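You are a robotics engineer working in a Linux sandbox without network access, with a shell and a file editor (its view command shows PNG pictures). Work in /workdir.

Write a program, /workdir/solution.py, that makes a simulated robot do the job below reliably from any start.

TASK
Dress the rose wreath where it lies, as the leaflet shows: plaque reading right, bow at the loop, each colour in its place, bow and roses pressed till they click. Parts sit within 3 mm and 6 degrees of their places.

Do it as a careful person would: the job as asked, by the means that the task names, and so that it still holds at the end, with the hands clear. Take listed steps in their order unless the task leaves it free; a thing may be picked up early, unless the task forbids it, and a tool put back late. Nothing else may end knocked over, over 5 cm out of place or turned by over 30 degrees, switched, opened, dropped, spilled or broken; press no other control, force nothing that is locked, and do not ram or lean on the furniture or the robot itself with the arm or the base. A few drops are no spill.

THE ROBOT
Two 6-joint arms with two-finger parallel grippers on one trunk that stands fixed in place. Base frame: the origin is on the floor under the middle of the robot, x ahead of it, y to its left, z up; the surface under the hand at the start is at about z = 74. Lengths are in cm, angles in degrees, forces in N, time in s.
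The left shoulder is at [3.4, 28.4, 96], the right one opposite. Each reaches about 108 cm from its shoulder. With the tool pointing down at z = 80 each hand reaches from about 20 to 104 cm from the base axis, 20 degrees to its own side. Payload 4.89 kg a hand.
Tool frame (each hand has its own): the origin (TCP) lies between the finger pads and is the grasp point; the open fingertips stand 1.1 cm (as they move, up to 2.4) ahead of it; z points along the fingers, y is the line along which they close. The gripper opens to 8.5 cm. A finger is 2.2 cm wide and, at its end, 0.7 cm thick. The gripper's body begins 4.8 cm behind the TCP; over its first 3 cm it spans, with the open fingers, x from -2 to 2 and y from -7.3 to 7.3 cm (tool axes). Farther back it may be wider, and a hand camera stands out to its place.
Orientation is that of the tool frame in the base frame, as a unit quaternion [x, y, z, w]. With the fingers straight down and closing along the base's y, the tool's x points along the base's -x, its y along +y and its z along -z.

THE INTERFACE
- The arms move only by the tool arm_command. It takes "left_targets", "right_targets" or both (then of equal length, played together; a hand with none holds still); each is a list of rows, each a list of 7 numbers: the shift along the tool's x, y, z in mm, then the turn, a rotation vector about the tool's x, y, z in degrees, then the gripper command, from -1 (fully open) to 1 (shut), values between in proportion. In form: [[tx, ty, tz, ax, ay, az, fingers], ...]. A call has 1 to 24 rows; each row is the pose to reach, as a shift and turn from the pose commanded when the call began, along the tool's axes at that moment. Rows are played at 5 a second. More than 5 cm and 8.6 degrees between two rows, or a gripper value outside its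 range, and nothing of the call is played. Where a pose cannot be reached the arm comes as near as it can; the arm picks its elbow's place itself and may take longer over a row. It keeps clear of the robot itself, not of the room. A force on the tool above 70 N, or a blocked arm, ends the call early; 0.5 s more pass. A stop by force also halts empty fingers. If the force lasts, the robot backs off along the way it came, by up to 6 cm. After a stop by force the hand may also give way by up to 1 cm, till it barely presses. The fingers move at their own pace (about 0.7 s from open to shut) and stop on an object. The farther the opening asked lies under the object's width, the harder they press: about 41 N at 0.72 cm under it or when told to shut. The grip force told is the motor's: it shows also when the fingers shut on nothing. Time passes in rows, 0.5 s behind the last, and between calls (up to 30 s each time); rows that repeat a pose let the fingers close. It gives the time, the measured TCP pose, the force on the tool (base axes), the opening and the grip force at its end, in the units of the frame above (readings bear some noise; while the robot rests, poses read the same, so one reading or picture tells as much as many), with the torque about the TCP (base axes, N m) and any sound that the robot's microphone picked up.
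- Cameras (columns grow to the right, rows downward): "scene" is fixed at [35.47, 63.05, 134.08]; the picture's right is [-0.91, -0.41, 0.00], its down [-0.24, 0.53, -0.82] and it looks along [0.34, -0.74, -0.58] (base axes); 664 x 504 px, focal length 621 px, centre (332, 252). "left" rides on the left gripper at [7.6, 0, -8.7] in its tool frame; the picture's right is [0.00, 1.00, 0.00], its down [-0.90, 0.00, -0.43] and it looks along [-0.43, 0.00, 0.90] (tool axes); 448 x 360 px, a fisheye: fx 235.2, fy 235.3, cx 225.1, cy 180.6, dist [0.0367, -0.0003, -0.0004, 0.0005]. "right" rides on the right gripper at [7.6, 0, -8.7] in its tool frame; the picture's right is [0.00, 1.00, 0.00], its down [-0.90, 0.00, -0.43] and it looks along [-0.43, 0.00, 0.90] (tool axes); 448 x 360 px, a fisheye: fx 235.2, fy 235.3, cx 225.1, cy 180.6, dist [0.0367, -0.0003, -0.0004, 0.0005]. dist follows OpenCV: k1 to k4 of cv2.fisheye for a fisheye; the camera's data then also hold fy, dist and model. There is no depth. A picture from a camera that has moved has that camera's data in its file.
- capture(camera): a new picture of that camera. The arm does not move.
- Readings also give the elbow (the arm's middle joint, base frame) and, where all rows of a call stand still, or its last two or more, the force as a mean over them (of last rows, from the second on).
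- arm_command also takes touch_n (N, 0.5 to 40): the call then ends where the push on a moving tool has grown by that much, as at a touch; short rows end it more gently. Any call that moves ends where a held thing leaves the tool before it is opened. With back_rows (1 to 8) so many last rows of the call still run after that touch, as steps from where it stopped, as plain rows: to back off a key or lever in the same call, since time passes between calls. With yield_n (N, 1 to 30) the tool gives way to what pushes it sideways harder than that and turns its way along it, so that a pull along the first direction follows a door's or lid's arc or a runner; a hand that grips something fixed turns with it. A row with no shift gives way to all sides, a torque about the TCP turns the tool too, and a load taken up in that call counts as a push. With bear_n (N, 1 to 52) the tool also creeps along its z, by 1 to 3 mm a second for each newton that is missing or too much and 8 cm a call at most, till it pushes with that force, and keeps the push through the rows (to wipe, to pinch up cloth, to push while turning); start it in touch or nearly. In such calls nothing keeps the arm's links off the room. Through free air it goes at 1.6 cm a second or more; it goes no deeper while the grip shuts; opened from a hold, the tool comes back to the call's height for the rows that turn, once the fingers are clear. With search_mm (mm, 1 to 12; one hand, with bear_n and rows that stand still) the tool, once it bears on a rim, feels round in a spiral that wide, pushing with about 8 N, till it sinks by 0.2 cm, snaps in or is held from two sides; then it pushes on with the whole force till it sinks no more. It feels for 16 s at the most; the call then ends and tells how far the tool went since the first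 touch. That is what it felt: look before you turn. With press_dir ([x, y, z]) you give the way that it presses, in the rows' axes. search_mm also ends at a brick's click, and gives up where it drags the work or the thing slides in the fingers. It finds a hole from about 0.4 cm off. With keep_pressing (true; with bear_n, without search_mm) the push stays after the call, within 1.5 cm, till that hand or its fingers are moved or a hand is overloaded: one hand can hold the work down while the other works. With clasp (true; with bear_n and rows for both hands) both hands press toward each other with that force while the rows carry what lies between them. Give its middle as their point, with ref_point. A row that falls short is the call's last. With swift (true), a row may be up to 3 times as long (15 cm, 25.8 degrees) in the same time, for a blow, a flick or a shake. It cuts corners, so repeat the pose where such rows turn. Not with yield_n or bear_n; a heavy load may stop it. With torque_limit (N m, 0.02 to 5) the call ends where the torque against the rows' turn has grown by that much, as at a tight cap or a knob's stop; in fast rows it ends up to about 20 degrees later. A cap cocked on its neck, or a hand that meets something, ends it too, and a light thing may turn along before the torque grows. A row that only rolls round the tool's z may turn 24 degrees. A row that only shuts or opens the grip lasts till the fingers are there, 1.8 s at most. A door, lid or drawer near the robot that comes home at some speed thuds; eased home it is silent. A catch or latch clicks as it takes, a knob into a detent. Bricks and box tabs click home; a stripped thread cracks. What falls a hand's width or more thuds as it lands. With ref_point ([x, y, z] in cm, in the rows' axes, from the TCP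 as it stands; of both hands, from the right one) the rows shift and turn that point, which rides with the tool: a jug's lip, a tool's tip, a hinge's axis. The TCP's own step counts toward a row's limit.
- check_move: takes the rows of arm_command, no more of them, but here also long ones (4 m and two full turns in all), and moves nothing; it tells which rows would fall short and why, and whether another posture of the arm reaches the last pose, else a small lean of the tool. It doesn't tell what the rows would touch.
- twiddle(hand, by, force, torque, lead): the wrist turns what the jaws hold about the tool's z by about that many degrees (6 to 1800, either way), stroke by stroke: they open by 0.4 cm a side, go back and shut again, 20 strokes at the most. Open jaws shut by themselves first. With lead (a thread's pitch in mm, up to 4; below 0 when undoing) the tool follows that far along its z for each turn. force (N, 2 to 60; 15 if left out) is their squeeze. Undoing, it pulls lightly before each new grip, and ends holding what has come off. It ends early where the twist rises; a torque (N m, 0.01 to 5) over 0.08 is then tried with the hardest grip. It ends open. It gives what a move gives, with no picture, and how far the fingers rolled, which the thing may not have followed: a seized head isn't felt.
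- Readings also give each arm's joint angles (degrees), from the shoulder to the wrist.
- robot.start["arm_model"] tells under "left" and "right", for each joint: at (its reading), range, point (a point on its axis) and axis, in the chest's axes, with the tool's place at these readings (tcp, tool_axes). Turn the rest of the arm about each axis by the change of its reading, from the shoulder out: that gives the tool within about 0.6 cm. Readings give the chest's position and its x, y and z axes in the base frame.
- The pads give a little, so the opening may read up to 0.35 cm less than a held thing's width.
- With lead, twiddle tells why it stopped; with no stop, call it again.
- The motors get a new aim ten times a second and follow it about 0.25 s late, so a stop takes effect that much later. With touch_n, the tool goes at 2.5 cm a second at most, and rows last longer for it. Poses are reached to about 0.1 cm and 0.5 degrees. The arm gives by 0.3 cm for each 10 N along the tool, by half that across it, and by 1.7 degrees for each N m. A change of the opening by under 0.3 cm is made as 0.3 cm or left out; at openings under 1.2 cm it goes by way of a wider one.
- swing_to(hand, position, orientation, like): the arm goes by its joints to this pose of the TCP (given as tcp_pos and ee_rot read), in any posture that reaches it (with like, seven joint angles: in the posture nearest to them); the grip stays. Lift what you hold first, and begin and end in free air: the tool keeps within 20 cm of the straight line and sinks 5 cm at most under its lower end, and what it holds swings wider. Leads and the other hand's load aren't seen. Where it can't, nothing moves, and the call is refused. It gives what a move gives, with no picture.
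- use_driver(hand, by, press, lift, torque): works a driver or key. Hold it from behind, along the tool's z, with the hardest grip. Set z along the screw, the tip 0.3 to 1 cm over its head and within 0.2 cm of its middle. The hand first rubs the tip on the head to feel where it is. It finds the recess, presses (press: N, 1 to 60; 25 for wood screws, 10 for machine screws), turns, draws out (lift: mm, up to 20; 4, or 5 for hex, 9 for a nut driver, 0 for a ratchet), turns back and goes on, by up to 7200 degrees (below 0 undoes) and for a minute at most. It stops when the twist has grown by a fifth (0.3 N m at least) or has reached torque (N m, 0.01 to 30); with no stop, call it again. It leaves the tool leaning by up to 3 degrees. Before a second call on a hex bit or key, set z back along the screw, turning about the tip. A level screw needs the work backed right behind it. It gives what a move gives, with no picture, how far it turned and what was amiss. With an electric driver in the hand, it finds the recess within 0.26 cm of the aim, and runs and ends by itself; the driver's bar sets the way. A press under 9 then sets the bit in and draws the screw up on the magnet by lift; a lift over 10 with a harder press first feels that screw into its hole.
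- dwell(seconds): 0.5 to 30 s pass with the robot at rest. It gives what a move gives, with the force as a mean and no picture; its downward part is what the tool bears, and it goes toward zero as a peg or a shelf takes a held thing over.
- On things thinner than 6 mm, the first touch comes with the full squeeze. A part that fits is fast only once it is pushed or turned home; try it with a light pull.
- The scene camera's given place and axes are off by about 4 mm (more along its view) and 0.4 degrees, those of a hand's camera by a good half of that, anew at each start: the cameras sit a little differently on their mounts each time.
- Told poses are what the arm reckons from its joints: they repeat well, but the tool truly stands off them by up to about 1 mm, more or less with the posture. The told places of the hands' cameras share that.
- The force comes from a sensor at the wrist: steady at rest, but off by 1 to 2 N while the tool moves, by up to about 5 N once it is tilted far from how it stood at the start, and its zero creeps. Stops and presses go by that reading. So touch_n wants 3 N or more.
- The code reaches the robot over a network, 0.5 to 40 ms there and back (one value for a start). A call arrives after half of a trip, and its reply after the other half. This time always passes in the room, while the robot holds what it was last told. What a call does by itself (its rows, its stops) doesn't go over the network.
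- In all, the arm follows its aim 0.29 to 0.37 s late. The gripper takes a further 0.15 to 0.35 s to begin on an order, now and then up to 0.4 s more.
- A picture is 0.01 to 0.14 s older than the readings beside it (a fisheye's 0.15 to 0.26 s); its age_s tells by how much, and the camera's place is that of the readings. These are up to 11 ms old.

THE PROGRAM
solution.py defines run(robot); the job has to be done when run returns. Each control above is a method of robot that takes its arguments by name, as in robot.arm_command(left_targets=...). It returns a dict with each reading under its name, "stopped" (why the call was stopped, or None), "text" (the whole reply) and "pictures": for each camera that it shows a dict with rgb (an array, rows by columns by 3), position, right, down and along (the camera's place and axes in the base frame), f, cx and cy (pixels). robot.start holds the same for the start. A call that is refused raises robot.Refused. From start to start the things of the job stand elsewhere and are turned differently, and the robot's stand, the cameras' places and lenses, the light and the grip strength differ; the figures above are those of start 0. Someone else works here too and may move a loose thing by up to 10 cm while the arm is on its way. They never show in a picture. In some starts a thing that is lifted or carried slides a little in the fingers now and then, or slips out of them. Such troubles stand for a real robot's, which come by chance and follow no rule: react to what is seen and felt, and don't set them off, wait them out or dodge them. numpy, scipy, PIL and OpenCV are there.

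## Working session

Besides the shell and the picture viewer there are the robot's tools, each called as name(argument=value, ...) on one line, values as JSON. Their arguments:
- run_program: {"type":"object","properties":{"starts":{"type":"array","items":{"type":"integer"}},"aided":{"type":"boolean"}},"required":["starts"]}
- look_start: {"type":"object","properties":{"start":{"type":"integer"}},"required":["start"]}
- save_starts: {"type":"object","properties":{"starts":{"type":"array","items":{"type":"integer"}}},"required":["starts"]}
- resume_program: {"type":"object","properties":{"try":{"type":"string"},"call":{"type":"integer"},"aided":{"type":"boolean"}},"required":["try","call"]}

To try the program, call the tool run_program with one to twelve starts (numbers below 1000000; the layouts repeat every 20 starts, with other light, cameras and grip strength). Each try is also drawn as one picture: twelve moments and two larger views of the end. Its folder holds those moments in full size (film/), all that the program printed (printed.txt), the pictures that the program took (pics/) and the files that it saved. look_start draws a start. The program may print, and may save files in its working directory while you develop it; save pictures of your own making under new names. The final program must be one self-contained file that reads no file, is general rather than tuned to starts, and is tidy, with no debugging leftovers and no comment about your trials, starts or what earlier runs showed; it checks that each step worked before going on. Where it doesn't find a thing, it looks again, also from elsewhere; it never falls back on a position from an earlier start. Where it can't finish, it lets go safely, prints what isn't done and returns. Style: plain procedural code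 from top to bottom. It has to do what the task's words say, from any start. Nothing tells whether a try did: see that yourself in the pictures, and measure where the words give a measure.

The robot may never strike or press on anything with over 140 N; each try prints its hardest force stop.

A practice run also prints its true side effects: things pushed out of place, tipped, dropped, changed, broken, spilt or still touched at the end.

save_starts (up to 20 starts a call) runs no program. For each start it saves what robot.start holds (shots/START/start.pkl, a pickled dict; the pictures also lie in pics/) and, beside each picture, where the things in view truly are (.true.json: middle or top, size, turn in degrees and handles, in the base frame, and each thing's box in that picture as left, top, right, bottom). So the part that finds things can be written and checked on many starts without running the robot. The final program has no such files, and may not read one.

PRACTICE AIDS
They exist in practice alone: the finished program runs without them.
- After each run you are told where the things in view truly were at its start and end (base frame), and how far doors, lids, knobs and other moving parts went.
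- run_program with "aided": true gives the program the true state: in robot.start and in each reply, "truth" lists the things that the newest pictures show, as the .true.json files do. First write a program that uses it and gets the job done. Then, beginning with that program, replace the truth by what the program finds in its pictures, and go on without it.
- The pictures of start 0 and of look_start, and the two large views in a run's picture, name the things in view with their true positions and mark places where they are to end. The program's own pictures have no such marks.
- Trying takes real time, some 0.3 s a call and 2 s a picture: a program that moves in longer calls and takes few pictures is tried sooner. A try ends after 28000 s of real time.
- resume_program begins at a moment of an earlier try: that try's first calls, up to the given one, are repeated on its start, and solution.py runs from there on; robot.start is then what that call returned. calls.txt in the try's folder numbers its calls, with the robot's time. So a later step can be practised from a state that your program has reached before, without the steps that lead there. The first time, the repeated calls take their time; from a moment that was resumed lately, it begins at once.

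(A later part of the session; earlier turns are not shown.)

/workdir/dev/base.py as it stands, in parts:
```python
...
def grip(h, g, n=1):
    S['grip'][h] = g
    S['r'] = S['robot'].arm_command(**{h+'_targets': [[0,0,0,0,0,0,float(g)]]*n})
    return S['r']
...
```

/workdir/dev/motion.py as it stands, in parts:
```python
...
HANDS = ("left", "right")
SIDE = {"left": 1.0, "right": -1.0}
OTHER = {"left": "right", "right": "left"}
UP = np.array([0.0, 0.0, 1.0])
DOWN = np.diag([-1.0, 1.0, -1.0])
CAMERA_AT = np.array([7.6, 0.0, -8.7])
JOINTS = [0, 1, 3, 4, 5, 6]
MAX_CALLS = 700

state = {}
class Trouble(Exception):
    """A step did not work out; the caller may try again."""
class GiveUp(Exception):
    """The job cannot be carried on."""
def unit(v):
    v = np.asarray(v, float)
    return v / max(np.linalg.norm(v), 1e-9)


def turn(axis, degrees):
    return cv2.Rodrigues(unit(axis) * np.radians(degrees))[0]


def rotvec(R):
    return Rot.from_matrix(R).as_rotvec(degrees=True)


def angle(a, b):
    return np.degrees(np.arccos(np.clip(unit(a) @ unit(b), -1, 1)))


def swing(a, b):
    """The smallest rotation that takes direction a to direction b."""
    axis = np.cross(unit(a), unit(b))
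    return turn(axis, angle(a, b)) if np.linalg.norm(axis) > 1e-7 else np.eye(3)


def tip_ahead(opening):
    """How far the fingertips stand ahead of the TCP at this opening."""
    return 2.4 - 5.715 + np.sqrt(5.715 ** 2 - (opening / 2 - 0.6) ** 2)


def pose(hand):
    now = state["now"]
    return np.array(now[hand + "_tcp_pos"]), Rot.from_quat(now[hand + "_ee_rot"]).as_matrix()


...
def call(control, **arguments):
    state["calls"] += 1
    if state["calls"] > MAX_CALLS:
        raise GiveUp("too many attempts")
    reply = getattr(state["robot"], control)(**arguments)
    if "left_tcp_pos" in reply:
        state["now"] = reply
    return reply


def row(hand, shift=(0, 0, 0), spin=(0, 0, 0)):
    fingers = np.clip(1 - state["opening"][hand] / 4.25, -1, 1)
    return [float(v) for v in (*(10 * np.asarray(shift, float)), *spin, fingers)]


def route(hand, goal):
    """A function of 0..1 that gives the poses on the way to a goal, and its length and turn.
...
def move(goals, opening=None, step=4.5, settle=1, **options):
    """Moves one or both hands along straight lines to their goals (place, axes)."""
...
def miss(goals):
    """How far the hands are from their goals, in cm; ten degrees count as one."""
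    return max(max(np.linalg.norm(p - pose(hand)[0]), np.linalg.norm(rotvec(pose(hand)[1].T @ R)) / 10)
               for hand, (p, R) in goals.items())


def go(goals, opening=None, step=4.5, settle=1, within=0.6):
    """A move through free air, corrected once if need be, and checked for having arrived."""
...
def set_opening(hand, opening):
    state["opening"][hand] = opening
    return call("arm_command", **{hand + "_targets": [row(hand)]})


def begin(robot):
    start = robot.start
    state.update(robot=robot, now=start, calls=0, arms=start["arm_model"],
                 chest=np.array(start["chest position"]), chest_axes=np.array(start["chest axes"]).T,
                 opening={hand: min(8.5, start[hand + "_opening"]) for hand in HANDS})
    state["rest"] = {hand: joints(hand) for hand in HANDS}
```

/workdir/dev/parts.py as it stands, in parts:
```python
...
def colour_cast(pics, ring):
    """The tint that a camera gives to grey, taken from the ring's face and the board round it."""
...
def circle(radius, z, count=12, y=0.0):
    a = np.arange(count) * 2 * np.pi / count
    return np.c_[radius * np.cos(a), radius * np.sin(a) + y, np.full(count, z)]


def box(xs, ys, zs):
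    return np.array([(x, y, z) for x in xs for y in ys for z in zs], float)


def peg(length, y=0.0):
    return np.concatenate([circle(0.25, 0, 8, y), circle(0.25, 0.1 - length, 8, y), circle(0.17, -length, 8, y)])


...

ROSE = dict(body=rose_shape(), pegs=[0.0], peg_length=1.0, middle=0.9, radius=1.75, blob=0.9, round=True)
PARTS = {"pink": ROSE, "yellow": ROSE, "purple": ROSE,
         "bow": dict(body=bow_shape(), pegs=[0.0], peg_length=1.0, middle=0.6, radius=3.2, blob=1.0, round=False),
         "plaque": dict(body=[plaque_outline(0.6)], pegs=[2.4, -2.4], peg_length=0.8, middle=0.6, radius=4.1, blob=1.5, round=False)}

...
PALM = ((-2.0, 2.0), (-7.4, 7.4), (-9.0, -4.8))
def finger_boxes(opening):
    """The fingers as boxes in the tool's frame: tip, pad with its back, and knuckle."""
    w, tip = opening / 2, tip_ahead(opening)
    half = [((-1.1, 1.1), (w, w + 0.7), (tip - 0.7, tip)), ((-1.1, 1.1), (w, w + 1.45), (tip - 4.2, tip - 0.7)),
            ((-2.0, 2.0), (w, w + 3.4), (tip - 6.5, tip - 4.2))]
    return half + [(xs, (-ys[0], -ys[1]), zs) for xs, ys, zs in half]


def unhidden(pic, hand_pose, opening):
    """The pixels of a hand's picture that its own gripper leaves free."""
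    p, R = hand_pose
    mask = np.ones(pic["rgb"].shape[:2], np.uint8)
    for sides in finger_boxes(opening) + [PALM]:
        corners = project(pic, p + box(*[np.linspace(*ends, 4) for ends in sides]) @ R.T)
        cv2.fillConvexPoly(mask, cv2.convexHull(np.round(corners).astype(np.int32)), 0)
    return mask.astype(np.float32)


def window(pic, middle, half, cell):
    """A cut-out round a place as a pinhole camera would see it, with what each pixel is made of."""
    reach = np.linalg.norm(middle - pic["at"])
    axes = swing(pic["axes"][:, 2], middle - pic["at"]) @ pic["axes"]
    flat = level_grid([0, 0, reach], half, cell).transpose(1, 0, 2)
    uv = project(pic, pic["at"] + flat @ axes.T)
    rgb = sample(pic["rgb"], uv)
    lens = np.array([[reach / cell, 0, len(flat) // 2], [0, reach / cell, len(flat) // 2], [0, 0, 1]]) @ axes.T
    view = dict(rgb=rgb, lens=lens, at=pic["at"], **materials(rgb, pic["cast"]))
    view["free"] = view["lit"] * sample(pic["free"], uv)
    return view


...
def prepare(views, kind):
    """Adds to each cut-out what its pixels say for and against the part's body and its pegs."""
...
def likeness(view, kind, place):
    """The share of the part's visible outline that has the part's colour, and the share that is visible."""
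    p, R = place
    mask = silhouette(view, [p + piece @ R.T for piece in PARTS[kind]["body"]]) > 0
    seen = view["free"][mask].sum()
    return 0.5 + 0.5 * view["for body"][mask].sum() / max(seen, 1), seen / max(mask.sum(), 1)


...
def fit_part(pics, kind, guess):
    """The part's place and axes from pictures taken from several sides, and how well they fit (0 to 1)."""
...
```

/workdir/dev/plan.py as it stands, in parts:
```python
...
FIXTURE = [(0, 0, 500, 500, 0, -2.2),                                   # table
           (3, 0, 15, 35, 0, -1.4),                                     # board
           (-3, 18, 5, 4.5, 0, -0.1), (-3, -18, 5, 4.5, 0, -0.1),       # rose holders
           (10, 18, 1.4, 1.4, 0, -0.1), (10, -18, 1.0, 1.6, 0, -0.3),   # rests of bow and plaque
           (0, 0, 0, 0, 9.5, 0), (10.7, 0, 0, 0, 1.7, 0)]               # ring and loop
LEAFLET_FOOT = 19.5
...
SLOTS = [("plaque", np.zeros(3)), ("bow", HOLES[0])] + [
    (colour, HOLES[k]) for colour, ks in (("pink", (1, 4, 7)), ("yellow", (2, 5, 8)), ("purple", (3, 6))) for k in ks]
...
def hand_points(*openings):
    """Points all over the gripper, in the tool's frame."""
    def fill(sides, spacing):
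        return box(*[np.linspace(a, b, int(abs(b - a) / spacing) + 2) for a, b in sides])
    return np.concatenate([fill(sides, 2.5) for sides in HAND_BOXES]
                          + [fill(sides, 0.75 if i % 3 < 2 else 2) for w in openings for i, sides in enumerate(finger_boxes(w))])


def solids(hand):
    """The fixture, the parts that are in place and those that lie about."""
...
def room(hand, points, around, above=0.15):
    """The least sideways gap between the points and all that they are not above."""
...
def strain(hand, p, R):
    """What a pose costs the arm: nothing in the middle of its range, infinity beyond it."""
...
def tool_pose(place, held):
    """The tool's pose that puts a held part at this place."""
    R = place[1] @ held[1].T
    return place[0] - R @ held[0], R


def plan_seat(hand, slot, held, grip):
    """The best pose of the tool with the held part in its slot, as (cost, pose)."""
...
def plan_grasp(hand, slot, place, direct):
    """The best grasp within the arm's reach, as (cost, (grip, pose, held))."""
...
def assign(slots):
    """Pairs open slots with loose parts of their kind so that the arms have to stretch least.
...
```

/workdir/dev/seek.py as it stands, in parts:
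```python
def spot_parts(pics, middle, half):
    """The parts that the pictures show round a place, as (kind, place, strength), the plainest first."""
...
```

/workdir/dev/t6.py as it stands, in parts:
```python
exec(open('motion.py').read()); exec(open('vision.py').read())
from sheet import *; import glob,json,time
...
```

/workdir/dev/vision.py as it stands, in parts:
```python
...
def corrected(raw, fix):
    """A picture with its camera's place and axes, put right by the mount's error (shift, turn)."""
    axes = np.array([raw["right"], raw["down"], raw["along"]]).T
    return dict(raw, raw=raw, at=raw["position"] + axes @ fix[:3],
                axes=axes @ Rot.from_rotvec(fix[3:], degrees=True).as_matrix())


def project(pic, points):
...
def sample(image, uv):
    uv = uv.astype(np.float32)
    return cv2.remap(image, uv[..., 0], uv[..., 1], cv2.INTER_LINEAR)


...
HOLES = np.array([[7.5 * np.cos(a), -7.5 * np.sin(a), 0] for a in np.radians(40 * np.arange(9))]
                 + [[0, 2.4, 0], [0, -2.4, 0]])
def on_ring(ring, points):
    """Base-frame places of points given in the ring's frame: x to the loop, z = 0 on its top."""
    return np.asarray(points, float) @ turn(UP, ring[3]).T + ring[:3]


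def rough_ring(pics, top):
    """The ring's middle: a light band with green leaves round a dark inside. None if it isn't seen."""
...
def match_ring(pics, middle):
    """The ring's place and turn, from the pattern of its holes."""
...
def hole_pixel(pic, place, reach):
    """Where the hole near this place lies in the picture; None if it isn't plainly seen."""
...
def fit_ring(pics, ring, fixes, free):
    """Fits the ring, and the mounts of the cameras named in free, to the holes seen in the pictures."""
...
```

```bash
cd /workdir/dev; python3 - <<'E'
s=open('parts.py').read()
a=s.index('def unhidden'); b=s.index('def window')
s=s[:a]+'''def part_points(kind, place):
    """The corners of a part's body and pegs."""
    part = PARTS[kind]
    return place[0] + np.concatenate(part["body"] + [peg(part["peg_length"], y) for y in part["pegs"]]) @ place[1].T


def unhidden(pic, hand_pose, opening, load=None):
    """The pixels of a hand's picture that its own gripper and its load leave free."""
    p, R = hand_pose
    mask = np.ones(pic["rgb"].shape[:2], np.uint8)
    pieces = [box(*[np.linspace(*ends, 4) for ends in sides]) for sides in finger_boxes(opening) + [PALM]]
    for piece in pieces + ([part_points(*load)] if load else []):
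        cv2.fillConvexPoly(mask, cv2.convexHull(np.round(project(pic, p + piece @ R.T)).astype(np.int32)), 0)
    return mask.astype(np.float32)


'''+s[b:]
s=s.replace('middle=0.9, radius=1.75,','middle=0.9, top=1.8, lies_at=51, radius=1.75,').replace('middle=0.6, radius=3.2,','middle=0.6, top=1.2, lies_at=58, radius=3.2,').replace('middle=0.6, radius=4.1,','middle=0.6, top=0.6, lies_at=27, radius=4.1,')
open('parts.py','w').write(s)
s=open('motion.py').read()
s=s.replace('''    if "left_tcp_pos" in reply:
''','''    state["heard"] += str(reply.get("heard", ""))
    if "left_tcp_pos" in reply:
''')
s=s.replace("calls=0, arms","calls=0, heard=\"\", arms").replace("MAX_CALLS = 700","MAX_CALLS = 1500")
s=s.replace('''    state["rest"] =''','''    state.update(ring={}, done=[], loose=[], load={hand: None for hand in HANDS},
                 fix={hand: np.zeros(6) for hand in HANDS}, cast={hand: np.zeros(2) for hand in HANDS})
    state["rest"] =''')
open('motion.py','w').write(s)
E
cat > job.py <<'E'


# ---------------------------------------------------------------- getting about and looking

RING_TOP = 76.2
SIGHT = np.array([-0.4307, 0, 0.9025])


def picture(hand):
    raw = call("capture", camera=hand)["pictures"][hand]
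    pic = corrected(dict(raw, hand=hand, cast=state["cast"][hand]), state["fix"][hand])
    pic["free"] = unhidden(pic, pose(hand), state["now"][hand + "_opening"], state["load"][hand])
    return pic


def travel(hand, goal, opening=None, settle=1):
    """Takes a hand to a goal in free air: straight where that way is clear, else higher up and nearer the robot."""
    points, around = hand_points(max(state["opening"][hand], opening or 0)), solids(hand)
    if state["load"][hand]:
        points = np.concatenate([points, part_points(*state["load"][hand])])
    at, _, _ = route(hand, goal)
    if min(room(hand, p + points @ R.T, around, 0.6) for p, R in map(at, np.linspace(0.05, 0.95, 16))) < 0.3:
        for p, R in (pose(hand), goal):
            go({hand: (p + [-6, 0, 6], R)})
    go({hand: goal}, None if opening is None else {hand: opening}, settle=settle)


def within_reach(hand, p, R):
    """The pose, drawn towards the shoulder as far as the arm and the leaflet need."""
    points = hand_points(8.5)
    for _ in range(20):
        if strain(hand, p, R) < np.inf and room(hand, p + points @ R.T, np.array(FIXTURE)) > 1:
            break
        p = p + 1.5 * unit([6 - p[0], 42 * SIDE[hand] - p[1], 0])
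    return p, R


def look_round(hand, target, distance, views):
    """Pictures of a place from several sides; each view is an azimuth and an angle from overhead."""
    pics = []
    for azimuth, zenith in views:
        R = turn(UP, SIDE[hand] * azimuth) @ turn([0, 1, 0], 25.5 - zenith) @ DOWN
        travel(hand, within_reach(hand, target - R @ (distance * SIGHT + CAMERA_AT), R), 8.5, settle=3)
        pics.append(picture(hand))
    return pics


def show_spot():
    """Where held parts are shown to the other hand: over the bare table in front of the board."""
    ring = state["ring"]["left"]
    return np.array([ring[0] - 26, 0, ring[2] + 8])


def watch_pose(hand, distance):
    R = turn([1, 0, 0], -55 * SIDE[hand]) @ DOWN
    return show_spot() - R @ (distance * UP + CAMERA_AT), R


def stand_aside(hand):
    goal = watch_pose(hand, 40)
    if miss({hand: goal}) > 1:
        travel(hand, goal, 1.5)


def find_ring(pics):
    """Finds the ring, and from its holes how each hand's camera sits on its mount."""
    middle = rough_ring(pics, RING_TOP)
    for x in (60, 75, 48):
        if middle is None:
            go({hand: (np.array([x, 18 * SIDE[hand], 108]), DOWN) for hand in HANDS}, settle=2)
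            middle = rough_ring([picture(hand) for hand in HANDS], RING_TOP)
    if middle is None:
        raise GiveUp("the ring is not found")
    state["ring"] = {hand: np.r_[middle, 0] for hand in HANDS}
    for hand in HANDS:
        stand_aside(OTHER[hand])
        for distance in (20, 24, 17):
            pics = look_round(hand, middle, distance, ((-75, 45), (0, 30), (75, 45)))
            ring = match_ring(pics, middle)
            if ring is not None:
                ring, fixes, error = fit_ring(pics, ring, state["fix"], [hand])
                if error < 0.8:
                    break
        else:
            raise GiveUp("the ring's holes are not found")
        state["ring"][hand], state["fix"], middle = ring, fixes, ring[:3]
        state["cast"][hand] = colour_cast([corrected(pic["raw"], fixes[hand]) for pic in pics], ring)


def note_parts(pics, middle, half):
    """Brings the list of loose parts up to date within a square round a place."""
    ring = state["ring"]["left"]
    state["loose"] = [(kind, p) for kind, p in state["loose"] if np.abs(p - middle)[:2].max() > half - 2]
    for kind, p, _ in spot_parts(pics, np.r_[middle[:2], ring[2]], half):
        known = [(SLOTS[slot][0], on_ring(ring, SLOTS[slot][1])) for slot in state["done"]] + state["loose"]
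        again = any(other == kind and np.linalg.norm((p - q)[:2]) < 1.5 * PARTS[kind]["radius"] for other, q in known)
        on_leaflet = p[0] > ring[0] + LEAFLET_FOOT + 0.5 and abs(p[1] - ring[1]) < 45
        if not again and not on_leaflet and np.abs(p - middle)[:2].max() < half - 1:
            state["loose"].append((kind, p))


def find_parts(kind):
    """Looks over the board and, as long as no loose part of this kind shows, over the table round it."""
    middle, pics = state["ring"]["left"][:3], []
    for spots in (((2, 23), (-16, 23)), ((-8, 15), (-30, 18)), ((-22, 44), (2, 44))):
        for x, y in spots:
            go({hand: within_reach(hand, np.array([middle[0] + x + 7.6, middle[1] + y * SIDE[hand], middle[2] + 19]), DOWN)
                for hand in HANDS}, {hand: 8.5 for hand in HANDS}, settle=2)
            pics += [picture(hand) for hand in HANDS]
        state["loose"] = []
        note_parts(pics, middle, 42 if len(pics) < 12 else 62)
        if any(other == kind for other, _ in state["loose"]):
            return True
    return False


def study(hand, kind, guess):
    """The place and axes of the part of this kind that lies near the guess. It leaves the list of loose parts."""
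    stand_aside(OTHER[hand])
    pics = look_round(hand, np.r_[guess[:2], state["ring"][hand][2]], 17, ((-70, 40), (0, 40), (70, 40)))
    note_parts(pics, guess, 10)
    away = [np.linalg.norm((p - guess)[:2]) if other == kind else np.inf for other, p in state["loose"]]
    if min(away, default=np.inf) > 3:
        raise Trouble("the part is not where it was")
    (p, R), quality, _ = fit_part(pics, kind, state["loose"].pop(int(np.argmin(away)))[1])
    if quality < 0.7:
        raise Trouble("the part is not made out")
    part, tilt = PARTS[kind], angle(R[:, 2], UP)
    if part["round"]:
        axes = turn(UP, np.degrees(np.arctan2(R[1, 2], R[0, 2]))) @ turn([0, 1, 0], tilt) if tilt > 18 else np.eye(3)
    else:
        axes = R if tilt > 6 else swing(R[:, 2], UP) @ R
    return p + part["middle"] * (R[:, 2] - axes[:, 2]), axes


def is_there(pic, kind, place):
    """Whether the picture shows the part at this place, as far as the place can be seen."""
    view = window(pic, place[0] + PARTS[kind]["middle"] * place[1][:, 2], PARTS[kind]["radius"] + 1.3, 0.06)
    prepare([view], kind)
    alike, visible = likeness(view, kind, place)
    return alike > 0.6 or visible < 0.2


# ---------------------------------------------------------------- handling

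HOPS = [(0, 0, 0)] + list(circle(0.17, 0, 6))


def feel_down(hand, goal, step):
    """Lowers the hand to its goal or to the first touch, and tells how far above the goal it is."""
    move({hand: goal}, step=step, settle=0 if step < 0.2 else 2, touch_n=3 if step < 0.2 else 4)
    return pose(hand)[0][2] - goal[0][2]


def press(hand, force):
    """Presses straight down and eases off again."""
    down = [float(v) for v in -pose(hand)[1][2]]
    for push, rows in ((force, 5), (1, 3)):
        call("arm_command", **{hand + "_targets": [row(hand)] * rows}, bear_n=push, press_dir=down)


def rise(hand, height):
    p, R = pose(hand)
    go({hand: (p + height * UP, R)}, step=1.5, settle=0)


def holds(hand):
    return state["now"][hand + "_opening"] > state["opening"][hand] + 0.1


def let_go(hand):
    set_opening(hand, min(8.5, state["now"][hand + "_opening"] + 1.1))
    state["load"][hand] = None
    rise(hand, 5)


def take(hand, kind, place, grip, goal, held):
    """Closes the fingers on a part, and notes how it sits in them."""
    p, R = goal
    travel(hand, (p + 4.5 * UP, R), grip["gape"], settle=3)
    if not is_there(picture(hand), kind, place):
        raise Trouble("the part has moved")
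    short = feel_down(hand, goal, 0.3)
    if short > 0.5:
        raise Trouble("something is in the fingers' way")
    if state["now"]["stopped"]:
        rise(hand, 0.2)
    off = R.T @ (p - pose(hand)[0])
    set_opening(hand, grip["width"] - grip["squeeze"])
    if state["now"][hand + "_grip_force"] < 4:
        set_opening(hand, state["opening"][hand] - 0.3)
    if not holds(hand):
        raise Trouble("the fingers closed on nothing")
    state["load"][hand] = kind, (held[0] + off * [1, 0, 1], held[1])
    if abs(state["now"][hand + "_opening"] - grip["width"]) > 0.6:
        raise Trouble("the part sits wrongly in the fingers")


def inspect(hand):
    """Shows the held part's pegs to the other hand's camera from three sides, and notes how it truly sits."""
    kind, held = state["load"][hand]
    tips = held[0] - PARTS[kind]["peg_length"] * held[1][:, 2]
    rolls = (-130, -30, 120) if pose(hand)[1][1, 0] < 0 else (120, -30, -130)
    shots = []
    for roll in rolls:
        R = turn([1, 0, 0], -35 * SIDE[hand]) @ DOWN @ turn(UP, roll)
        if shots:
            go({hand: (show_spot() - R @ tips, R)}, settle=3)
        else:
            travel(hand, (show_spot() - R @ tips, R), settle=0)
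            go({OTHER[hand]: watch_pose(OTHER[hand], 12.5)}, settle=3)
        shots.append((picture(OTHER[hand]), pose(hand)))
    go({OTHER[hand]: watch_pose(OTHER[hand], 40)}, settle=0)
    state["load"][hand] = kind, fit_held(kind, held, shots)


def ring_now(hand, slot):
    """The ring's place as its open holes show it just now, those near the slot counting most."""
    pic, ring, sights = picture(hand), state["ring"][hand], []
    for hole in HOLES:
        if all(np.linalg.norm(hole - SLOTS[done][1]) > 2.5 for done in state["done"]):
            uv = hole_pixel(pic, on_ring(ring, hole), 0.7)
            if uv is not None and sample(cv2.erode(pic["free"], np.ones((9, 9))), uv[None, None])[0, 0] > 0.5:
                sights.append((hole, uv, 0.4 + 0.25 * np.linalg.norm(hole - SLOTS[slot][1])))
    if not sights:
        raise Trouble("the ring's holes are not seen")

    def misfit(x):
        return np.r_[np.ravel([(project(pic, on_ring(ring + x, hole)) - uv) / spread for hole, uv, spread in sights]),
                     x / [1, 1, 0.001, 0.7]]
    return ring + least_squares(misfit, np.zeros(4), loss="soft_l1").x


def insert(hand, slot, grip):
    """Sets the held part's pegs into their holes and presses it home. Where they stand on the wood, it hops round."""
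    kind, held = state["load"][hand]
    _, goal = plan_seat(hand, slot, held, grip)
    if goal is None:
        raise Trouble("the part cannot be brought to its place as it is held")
    p, R = goal
    travel(hand, (p - 6.5 * R[:, 2], R), settle=3)
    was, now = state["ring"][hand], ring_now(hand, slot)
    spin = turn(UP, now[3] - was[3])
    p, R = now[:3] + spin @ (p - was[:3]), spin @ R
    length = PARTS[kind]["peg_length"]
    for hop in HOPS:
        above = {hand: (p + hop + (length + 0.45) * UP, R)}
        go(above, step=2, settle=3)
        if miss(above) > 0.05:
            go(above, settle=2)
        if not holds(hand):
            raise Trouble("the part has slipped out")
        feel_down(hand, (p + hop, R), 0.12)
        press(hand, 8)
        if "snap" in state["heard"] or pose(hand)[0][2] - p[2] < 0.55 * length:
            return
    raise Trouble("the peg does not find its hole")


def press_home(hand, slot):
    """Presses on a part's top with the shut fingers, and checks that it is as low as it should be."""
    kind, hole = SLOTS[slot]
    p = on_ring(state["ring"][hand], hole) + (PARTS[kind]["top"] + tip_ahead(0)) * UP
    R = swing(pose(hand)[1][:, 2], -UP) @ pose(hand)[1]
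    if strain(hand, p, R) == np.inf:
        R = turn([0, 1, 0], -15) @ DOWN
        p = p + tip_ahead(0) * (-UP - R[:, 2]) + 0.25 * UP
    travel(hand, (p + 2.5 * UP, R), 0.0, settle=4)
    short = feel_down(hand, (p - 0.4 * UP, R), 0.18) - 0.4
    for force in (6,) if kind == "plaque" else (10, 17):
        if abs(short) < 0.6 and "snap" not in state["heard"]:
            press(hand, force)
            short = pose(hand)[0][2] - p[2]
    rise(hand, 4)
    if abs(short) > 0.35:
        raise Trouble("the part is not down in its place")


def seated(hand, slot):
    ring = state["ring"][hand]
    return on_ring(ring, SLOTS[slot][1]), turn(UP, ring[3])


def straighten(hand, slot):
    """The bow can turn on its one peg: looks at it, and turns it square if it is not."""
    home = seated(hand, slot)
    for _ in range(3):
        p, R = study(hand, "bow", home[0])
        twist = rotvec(R @ home[1].T)[2]
        if np.linalg.norm((p - home[0])[:2]) > 0.6 or angle(R[:, 2], UP) > 15:
            raise Trouble("the bow is not in its place")
        if abs(twist) < 2.5:
            return
        place = home[0], turn(UP, twist) @ home[1]
        _, plan = plan_grasp(hand, slot, place, True)
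        if plan is None:
            break
        take(hand, "bow", place, *plan)
        go({hand: tool_pose(home, plan[2])}, settle=3)
        press(hand, 8)
        let_go(hand)
    raise Trouble("the bow does not sit square")


def lay_down(hand):
    """Lays the held part on the bare table, no more tilted than it lies by itself, and with room all round."""
    kind, held = state["load"][hand]
    ring, around, options = state["ring"][hand], solids(hand), []
    points, load = hand_points(state["opening"][hand], min(8.5, state["opening"][hand] + 1.5)), part_points(kind, held)
    spot = max((np.array([ring[0] - 25, y * SIDE[hand], ring[2] - 2.2]) for y in (12, 20, 4, 28)),
               key=lambda spot: min([9] + [np.linalg.norm(p - spot) for _, p in state["loose"]]))
    for lean, yaw in itertools.product(range(-54, 55, 9), range(0, 360, 15)):
        R = turn([1, 0, 0], lean) @ turn(UP, yaw) @ DOWN
        up = R @ held[1][:, 2]
        bottom = (load @ R.T)[:, 2].min()
        fall = max(0, 0.3 + bottom - (points @ R.T)[:, 2].min())
        p = np.r_[(spot - R @ held[0])[:2], spot[2] + fall - bottom]
        if room(hand, p + points @ R.T, around) > 0.5:
            options.append(((lean / 50) ** 2 + max(0, angle(up, UP) - PARTS[kind]["lies_at"]) / 12 + abs(up[0]) + fall, p, R))
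    _, p, R = min(((cost + strain(hand, p, R), p, R) for cost, p, R in sorted(options, key=lambda option: option[0])[:20]),
                  key=lambda option: option[0])
    travel(hand, (p + 4 * UP, R))
    feel_down(hand, (p, R), 0.3)
    let_go(hand)
    state["loose"].append((kind, spot + 1.5 * UP))


def dress(slots):
    """Brings one loose part to one of these slots or, if it lies awkwardly, to where it can be taken better."""
    slot, i, hands = assign(slots)
    kind, guess = state["loose"][i]
    state["heard"] = ""
    for hand in hands:
        place = study(hand, kind, guess)
        cost, plan = plan_grasp(hand, slot, place, True)
        in_the_open = guess[0] < state["ring"][hand][0] - 20
        direct = cost < (5 if in_the_open else 2.3)
        if not direct:
            _, plan = plan_grasp(hand, slot, place, False)
        if plan:
            break
    else:
        raise Trouble("the part cannot be gripped where it lies")
    take(hand, kind, place, *plan)
    rise(hand, 5)
    if not direct:
        return lay_down(hand)
    inspect(hand)
    insert(hand, slot, plan[0])
    let_go(hand)
    if "snap" not in state["heard"]:
        press_home(hand, slot)
    if kind == "bow":
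        straighten(hand, slot)
    elif not is_there(picture(hand), kind, seated(hand, slot)):
        raise Trouble("the part is not seen in its place")
    state["done"].append(slot)


def free_hands():
    """After a mishap: puts down what is still held and gets both hands clear."""
    for hand in HANDS:
        if np.linalg.norm(pose(hand)[0] - watch_pose(hand, 12.5)[0]) < 2:
            stand_aside(hand)
    for hand in HANDS:
        if pose(hand)[0][2] < state["ring"][hand][2] + 6:
            if not (state["load"][hand] and holds(hand)):
                set_opening(hand, min(8.5, max(state["now"][hand + "_opening"], state["opening"][hand] + 1)))
            rise(hand, 5)
        if state["load"][hand] and holds(hand):
            lay_down(hand)
        state["load"][hand] = None


def fill(kind):
    """Fills all the slots of one kind, looking afresh after each mishap."""
    for _ in range(10):
        slots = [slot for slot, (other, _) in enumerate(SLOTS) if other == kind and slot not in state["done"]]
        try:
            free_hands()
            if not slots or not (any(other == kind for other, _ in state["loose"]) or find_parts(kind)):
                return
            dress(slots)
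        except Trouble as trouble:
            print(f"{kind}: {trouble}; trying again")
            state["stale"] = True
            state["loose"] = [(other, p) for other, p in state["loose"] if other != kind]


def run(robot):
    begin(robot)
    try:
        find_ring([corrected(pic, np.zeros(6)) for pic in robot.start["pictures"].values()])
        for kind in ("plaque", "bow", "pink", "yellow", "purple"):
            fill(kind)
        for hand in HANDS:
            stand_aside(hand)
    except (GiveUp, Trouble, robot.Refused) as reason:
        print("stopped:", reason)
    missing = [kind for slot, (kind, _) in enumerate(SLOTS) if slot not in state["done"]]
    print("not done: " + ", ".join(missing) if missing else "the wreath is dressed")
E
cat > dbg.py <<'E'


import time, pickle, sys
np.set_printoptions(precision=2, suppress=True, linewidth=200)
T0 = time.time(); LIMIT = 2400
LOG = open('log.txt', 'w', buffering=1)
def log(*a): print(f"{time.time()-T0:.0f}s/{state['now']['clock']:.0f}/#{state['calls']}", *a, file=LOG)
def truth(kind, p):
    T = [t for t in state.get('truth') or [] if kind in t['name']]
    return min(T, key=lambda t: np.linalg.norm(np.array(t['centre']) - p)) if T else None
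def centre(kind, place): return place[0] + place[1] @ {'bow': [-1.1, 0, .12], 'plaque': [0, 0, -.1]}.get(kind, [0, 0, .4])
def versus(kind, place):
    c = centre(kind, place); t = truth(kind, c); R = place[1]
    yaw = '' if PARTS[kind]['round'] else f" yaw {np.degrees(np.arctan2(-R[1,1],-R[0,1])):.0f}/{t and t['yaw']}"
    return f"{c} err {c-t['centre'] if t else ''} tilt {angle(R[:,2],UP):.0f}/{t and t['tilt']}{yaw}"
def wrap(name, after):
    f = globals()[name]
    def g(*a, **k):
        try: r = f(*a, **k)
        except Trouble as e:
            log(name, 'TROUBLE', e); raise
        after(r, *a, **k); return r
    globals()[name] = g
_call = call
def call(control, **a):
    if time.time() - T0 > LIMIT: raise SystemExit('watchdog')
    r = _call(control, **a)
    if r.get('truth'): state['truth'] = r['truth']
    for k in r:
        if 'out of reach' in k: log('!!', k[:5], r[k])
    if r.get('heard'): log('heard', r['heard'])
    if r.get('stopped') and 'as was asked' not in r['stopped']: log('STOPPED', r['stopped'][:150])
    return r
def dump(name, obj): pickle.dump(obj, open(f"{state['calls']:04d}_{name}.pkl", 'wb'))
def slim(pics): return [{k: v for k, v in p.items() if k != 'raw'} | {'free': p['free'].astype(np.uint8)} for p in pics]
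wrap('find_ring', lambda r, p: log('ring', state['ring'], state['fix']))
wrap('find_parts', lambda r, k: log('parts', [(k[:2], (p - state['ring']['left'][:3])[:2].round().astype(int).tolist()) for k, p in state['loose']]))
wrap('fit_part', lambda r, pics, kind, g: (log('fit', kind, pics[0]['hand'], versus(kind, r[0]), 'q %.2f' % r[1]), dump('part', dict(pics=slim(pics), kind=kind, guess=g, place=r[0], truth=truth(kind, g)))))
def _pg(r, hand, slot, place, direct):
    if r[1]:
        grip, (p, R), held = r[1]; gc = held[0] + held[1] @ (grip['height'] * UP)
        log('plan', slot, 'direct' if direct else 'RELAY', f"c{r[0]:.1f} w{grip['width']} lean {angle(R[:,2],-UP):.0f}+{angle(held[1][:,2],-UP):.0f} bite {tip_ahead(grip['width'])-gc[2]:.2f} shift {gc[0]:.1f}")
    else: log('plan', slot, direct, 'NONE')
wrap('plan_grasp', _pg)
wrap('take', lambda r, h, *a: log('took', state['now'][h + '_opening'], state['now'][h + '_grip_force'], 'cmd', round(state['opening'][h], 2)))
_fh = fit_held
def fit_held(kind, held, shots):
    dump('held', dict(kind=kind, held=held, shots=[(slim([p])[0], q) for p, q in shots]))
    return _fh(kind, held, shots)
def _held(r, kind, held, shots):
    p, R = shots[-1][1]
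    log('held', state['fit'].x, 'res %.1f' % np.abs(state['fit'].fun[:-9]).max(), versus(kind, (p + R @ r[0], R @ r[1])))
wrap('fit_held', _held)
wrap('ring_now', lambda r, h, s: log('ring_now', r - state['ring'][h]))
def _fd(r, h, g, step):
    if r > .15 or step < .2: log('feel %.2f' % r, (pose(h)[0] - g[0])[:2])
wrap('feel_down', _fd)
wrap('press', lambda r, h, f: log('pressed', f, 'z %.2f' % pose(h)[0][2], state['now'][h + '_opening'], state['now'][h + '_grip_force']))
wrap('insert', lambda r, *a: None)
wrap('press_home', lambda r, *a: log('pressed home'))
wrap('lay_down', lambda r, *a: log('laid down'))
wrap('dress', lambda r, *a: log('== done', state['done']))
E
cat > build.sh <<'E'
#!/bin/bash
cd /workdir/dev
cat motion.py vision.py parts.py seek.py plan.py job.py > ../solution.py
[ "$1" = dbg ] && cat dbg.py >> ../solution.py
python3 -m py_compile ../solution.py && wc -l ../solution.py
E
chmod +x build.sh; ./build.sh dbg; python3 -m pyflakes ../solution.py 2>&1 | head
```

```text
1267 ../solution.py
python3.13: No module named pyflakes
```

run_program(starts=[13,3], aided=true)

```text
start 13: the program ran to its end; ended at 3 s after 1 calls; force stops 0; side effects: none; picture: runs/008_start13/film.png
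truly, at the start (base frame, cm): welcome plaque middle [80.9, -9.5, 75.8], turned -90.0 degrees; pink wreath rose middle [55.1, -10.2, 75.4], turned -117.0 degrees; yellow wreath rose middle [57.6, 14.5, 75.4], turned -111.0 degrees; purple wreath rose middle [71.4, 29.5, 76.5], turned -90.0 degrees; pink wreath rose middle [71.4, 23.5, 76.5], turned -90.0 degrees; yellow wreath rose middle [71.4, -12.5, 76.5], turned -90.0 degrees; purple wreath rose middle [56.0, 0.5, 75.4], turned -47.0 degrees; pink wreath rose middle [55.2, 31.0, 75.4], turned 117.0 degrees; yellow wreath rose middle [71.4, -6.5, 76.5], turned -90.0 degrees; card bow middle [79.9, 26.5, 76.2], turned -90.0 degrees; wreath ring middle [72.3, 8.5, 75.5], turned -90.0 degrees; wreath project board middle [73.9, 8.5, 75.0], turned -90.0 degrees
truly, at the end (base frame, cm): welcome plaque middle [80.9, -9.5, 75.8], turned -90.0 degrees; pink wreath rose middle [55.1, -10.2, 75.4], turned -117.0 degrees; yellow wreath rose middle [57.6, 14.5, 75.4], turned -111.0 degrees; purple wreath rose middle [71.4, 29.5, 76.5], turned -90.0 degrees; pink wreath rose middle [71.4, 23.5, 76.5], turned -90.0 degrees; yellow wreath rose middle [71.4, -12.5, 76.5], turned -90.0 degrees; purple wreath rose middle [56.0, 0.5, 75.4], turned -47.0 degrees; pink wreath rose middle [55.2, 31.0, 75.4], turned 117.0 degrees; yellow wreath rose middle [71.4, -6.5, 76.5], turned -90.0 degrees; card bow middle [79.9, 26.5, 76.2], turned -90.0 degrees; wreath ring middle [72.3, 8.5, 75.5], turned -90.0 degrees; wreath project board middle [73.9, 8.5, 75.0], turned -90.0 degrees
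stopped: a hand did not get to its goal (stopped in row 9 (right hand): the arm was blocked (forearm on something outside); the commanded pose is now the measured one)
not done: plaque, bow, pink, pink, pink, yellow, yellow, yellow, purple, purple

start 3: the program ran to its end; ended at 3 s after 1 calls; force stops 0; side effects: none; picture: runs/008_start3/film.png
truly, at the start (base frame, cm): welcome plaque middle [75.1, -6.1, 75.5], turned 14.0 degrees; pink wreath rose middle [60.6, -19.2, 76.2], turned 23.0 degrees; yellow wreath rose middle [50.7, 17.1, 75.4], turned -173.0 degrees; purple wreath rose middle [66.4, 29.5, 76.5], turned -90.0 degrees; pink wreath rose middle [66.4, 23.5, 76.5], turned -90.0 degrees; yellow wreath rose middle [69.3, -12.7, 75.8], turned -25.0 degrees; purple wreath rose middle [52.3, -6.9, 75.4], turned -115.0 degrees; pink wreath rose middle [52.3, 31.1, 75.4], turned -23.0 degrees; yellow wreath rose middle [66.4, -6.5, 76.5], turned -90.0 degrees; card bow middle [76.6, 26.3, 76.2], turned -90.0 degrees; wreath ring middle [67.3, 8.5, 75.5], turned -90.0 degrees; wreath project board middle [68.9, 8.5, 75.0], turned -90.0 degrees
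truly, at the end (base frame, cm): welcome plaque middle [75.1, -6.1, 75.5], turned 14.0 degrees; pink wreath rose middle [60.6, -19.2, 76.2], turned 23.0 degrees; yellow wreath rose middle [50.7, 17.1, 75.4], turned -173.0 degrees; purple wreath rose middle [66.4, 29.5, 76.5], turned -90.0 degrees; pink wreath rose middle [66.4, 23.5, 76.5], turned -90.0 degrees; yellow wreath rose middle [69.3, -12.7, 75.8], turned -25.0 degrees; purple wreath rose middle [52.3, -6.9, 75.4], turned -115.0 degrees; pink wreath rose middle [52.3, 31.1, 75.4], turned -23.0 degrees; yellow wreath rose middle [66.4, -6.5, 76.5], turned -90.0 degrees; card bow middle [76.6, 26.3, 76.2], turned -90.0 degrees; wreath ring middle [67.3, 8.5, 75.5], turned -90.0 degrees; wreath project board middle [68.9, 8.5, 75.0], turned -90.0 degrees
stopped: a hand did not get to its goal (stopped in row 9 (right hand): the arm was blocked; the commanded pose is now the measured one)
not done: plaque, bow, pink, pink, pink, yellow, yellow, yellow, purple, purple
```

```bash
cd /workdir; ls; ls runs | tail -20; ls dev; wc -l dev/*.py
```

```text
__pycache__
dev
pics
runs
shots
solution.py
start0
002_start0
003_start13
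004_start13
005_start1
005_start11
005_start14
005_start15
005_start2
005_start9
006_start1
006_start10
006_start13
006_start3
007_start0
007_start13
008_start13
008_start3
base.py
build.sh
dbg.py
e1.py
e2.py
e3.py
e4.py
e5.py
e6.py
job.py
motion.py
parts.py
plan.py
seek.py
sheet.py
t1.py
t10.py
t11.py
t12.py
t2.py
t3.py
t4.py
t5.py
t6.py
t7.py
t8.py
t9.py
vision.py
   75 dev/base.py
   62 dev/dbg.py
   15 dev/e1.py
   41 dev/e2.py
   47 dev/e3.py
   34 dev/e4.py
   60 dev/e5.py
   47 dev/e6.py
  401 dev/job.py
  172 dev/motion.py
  265 dev/parts.py
  142 dev/plan.py
   92 dev/seek.py
   10 dev/sheet.py
   29 dev/t1.py
   13 dev/t10.py
   22 dev/t11.py
   42 dev/t12.py
   27 dev/t2.py
   23 dev/t3.py
   12 dev/t4.py
   17 dev/t5.py
   40 dev/t6.py
   32 dev/t7.py
   20 dev/t8.py
   17 dev/t9.py
  133 dev/vision.py
 1890 total
```

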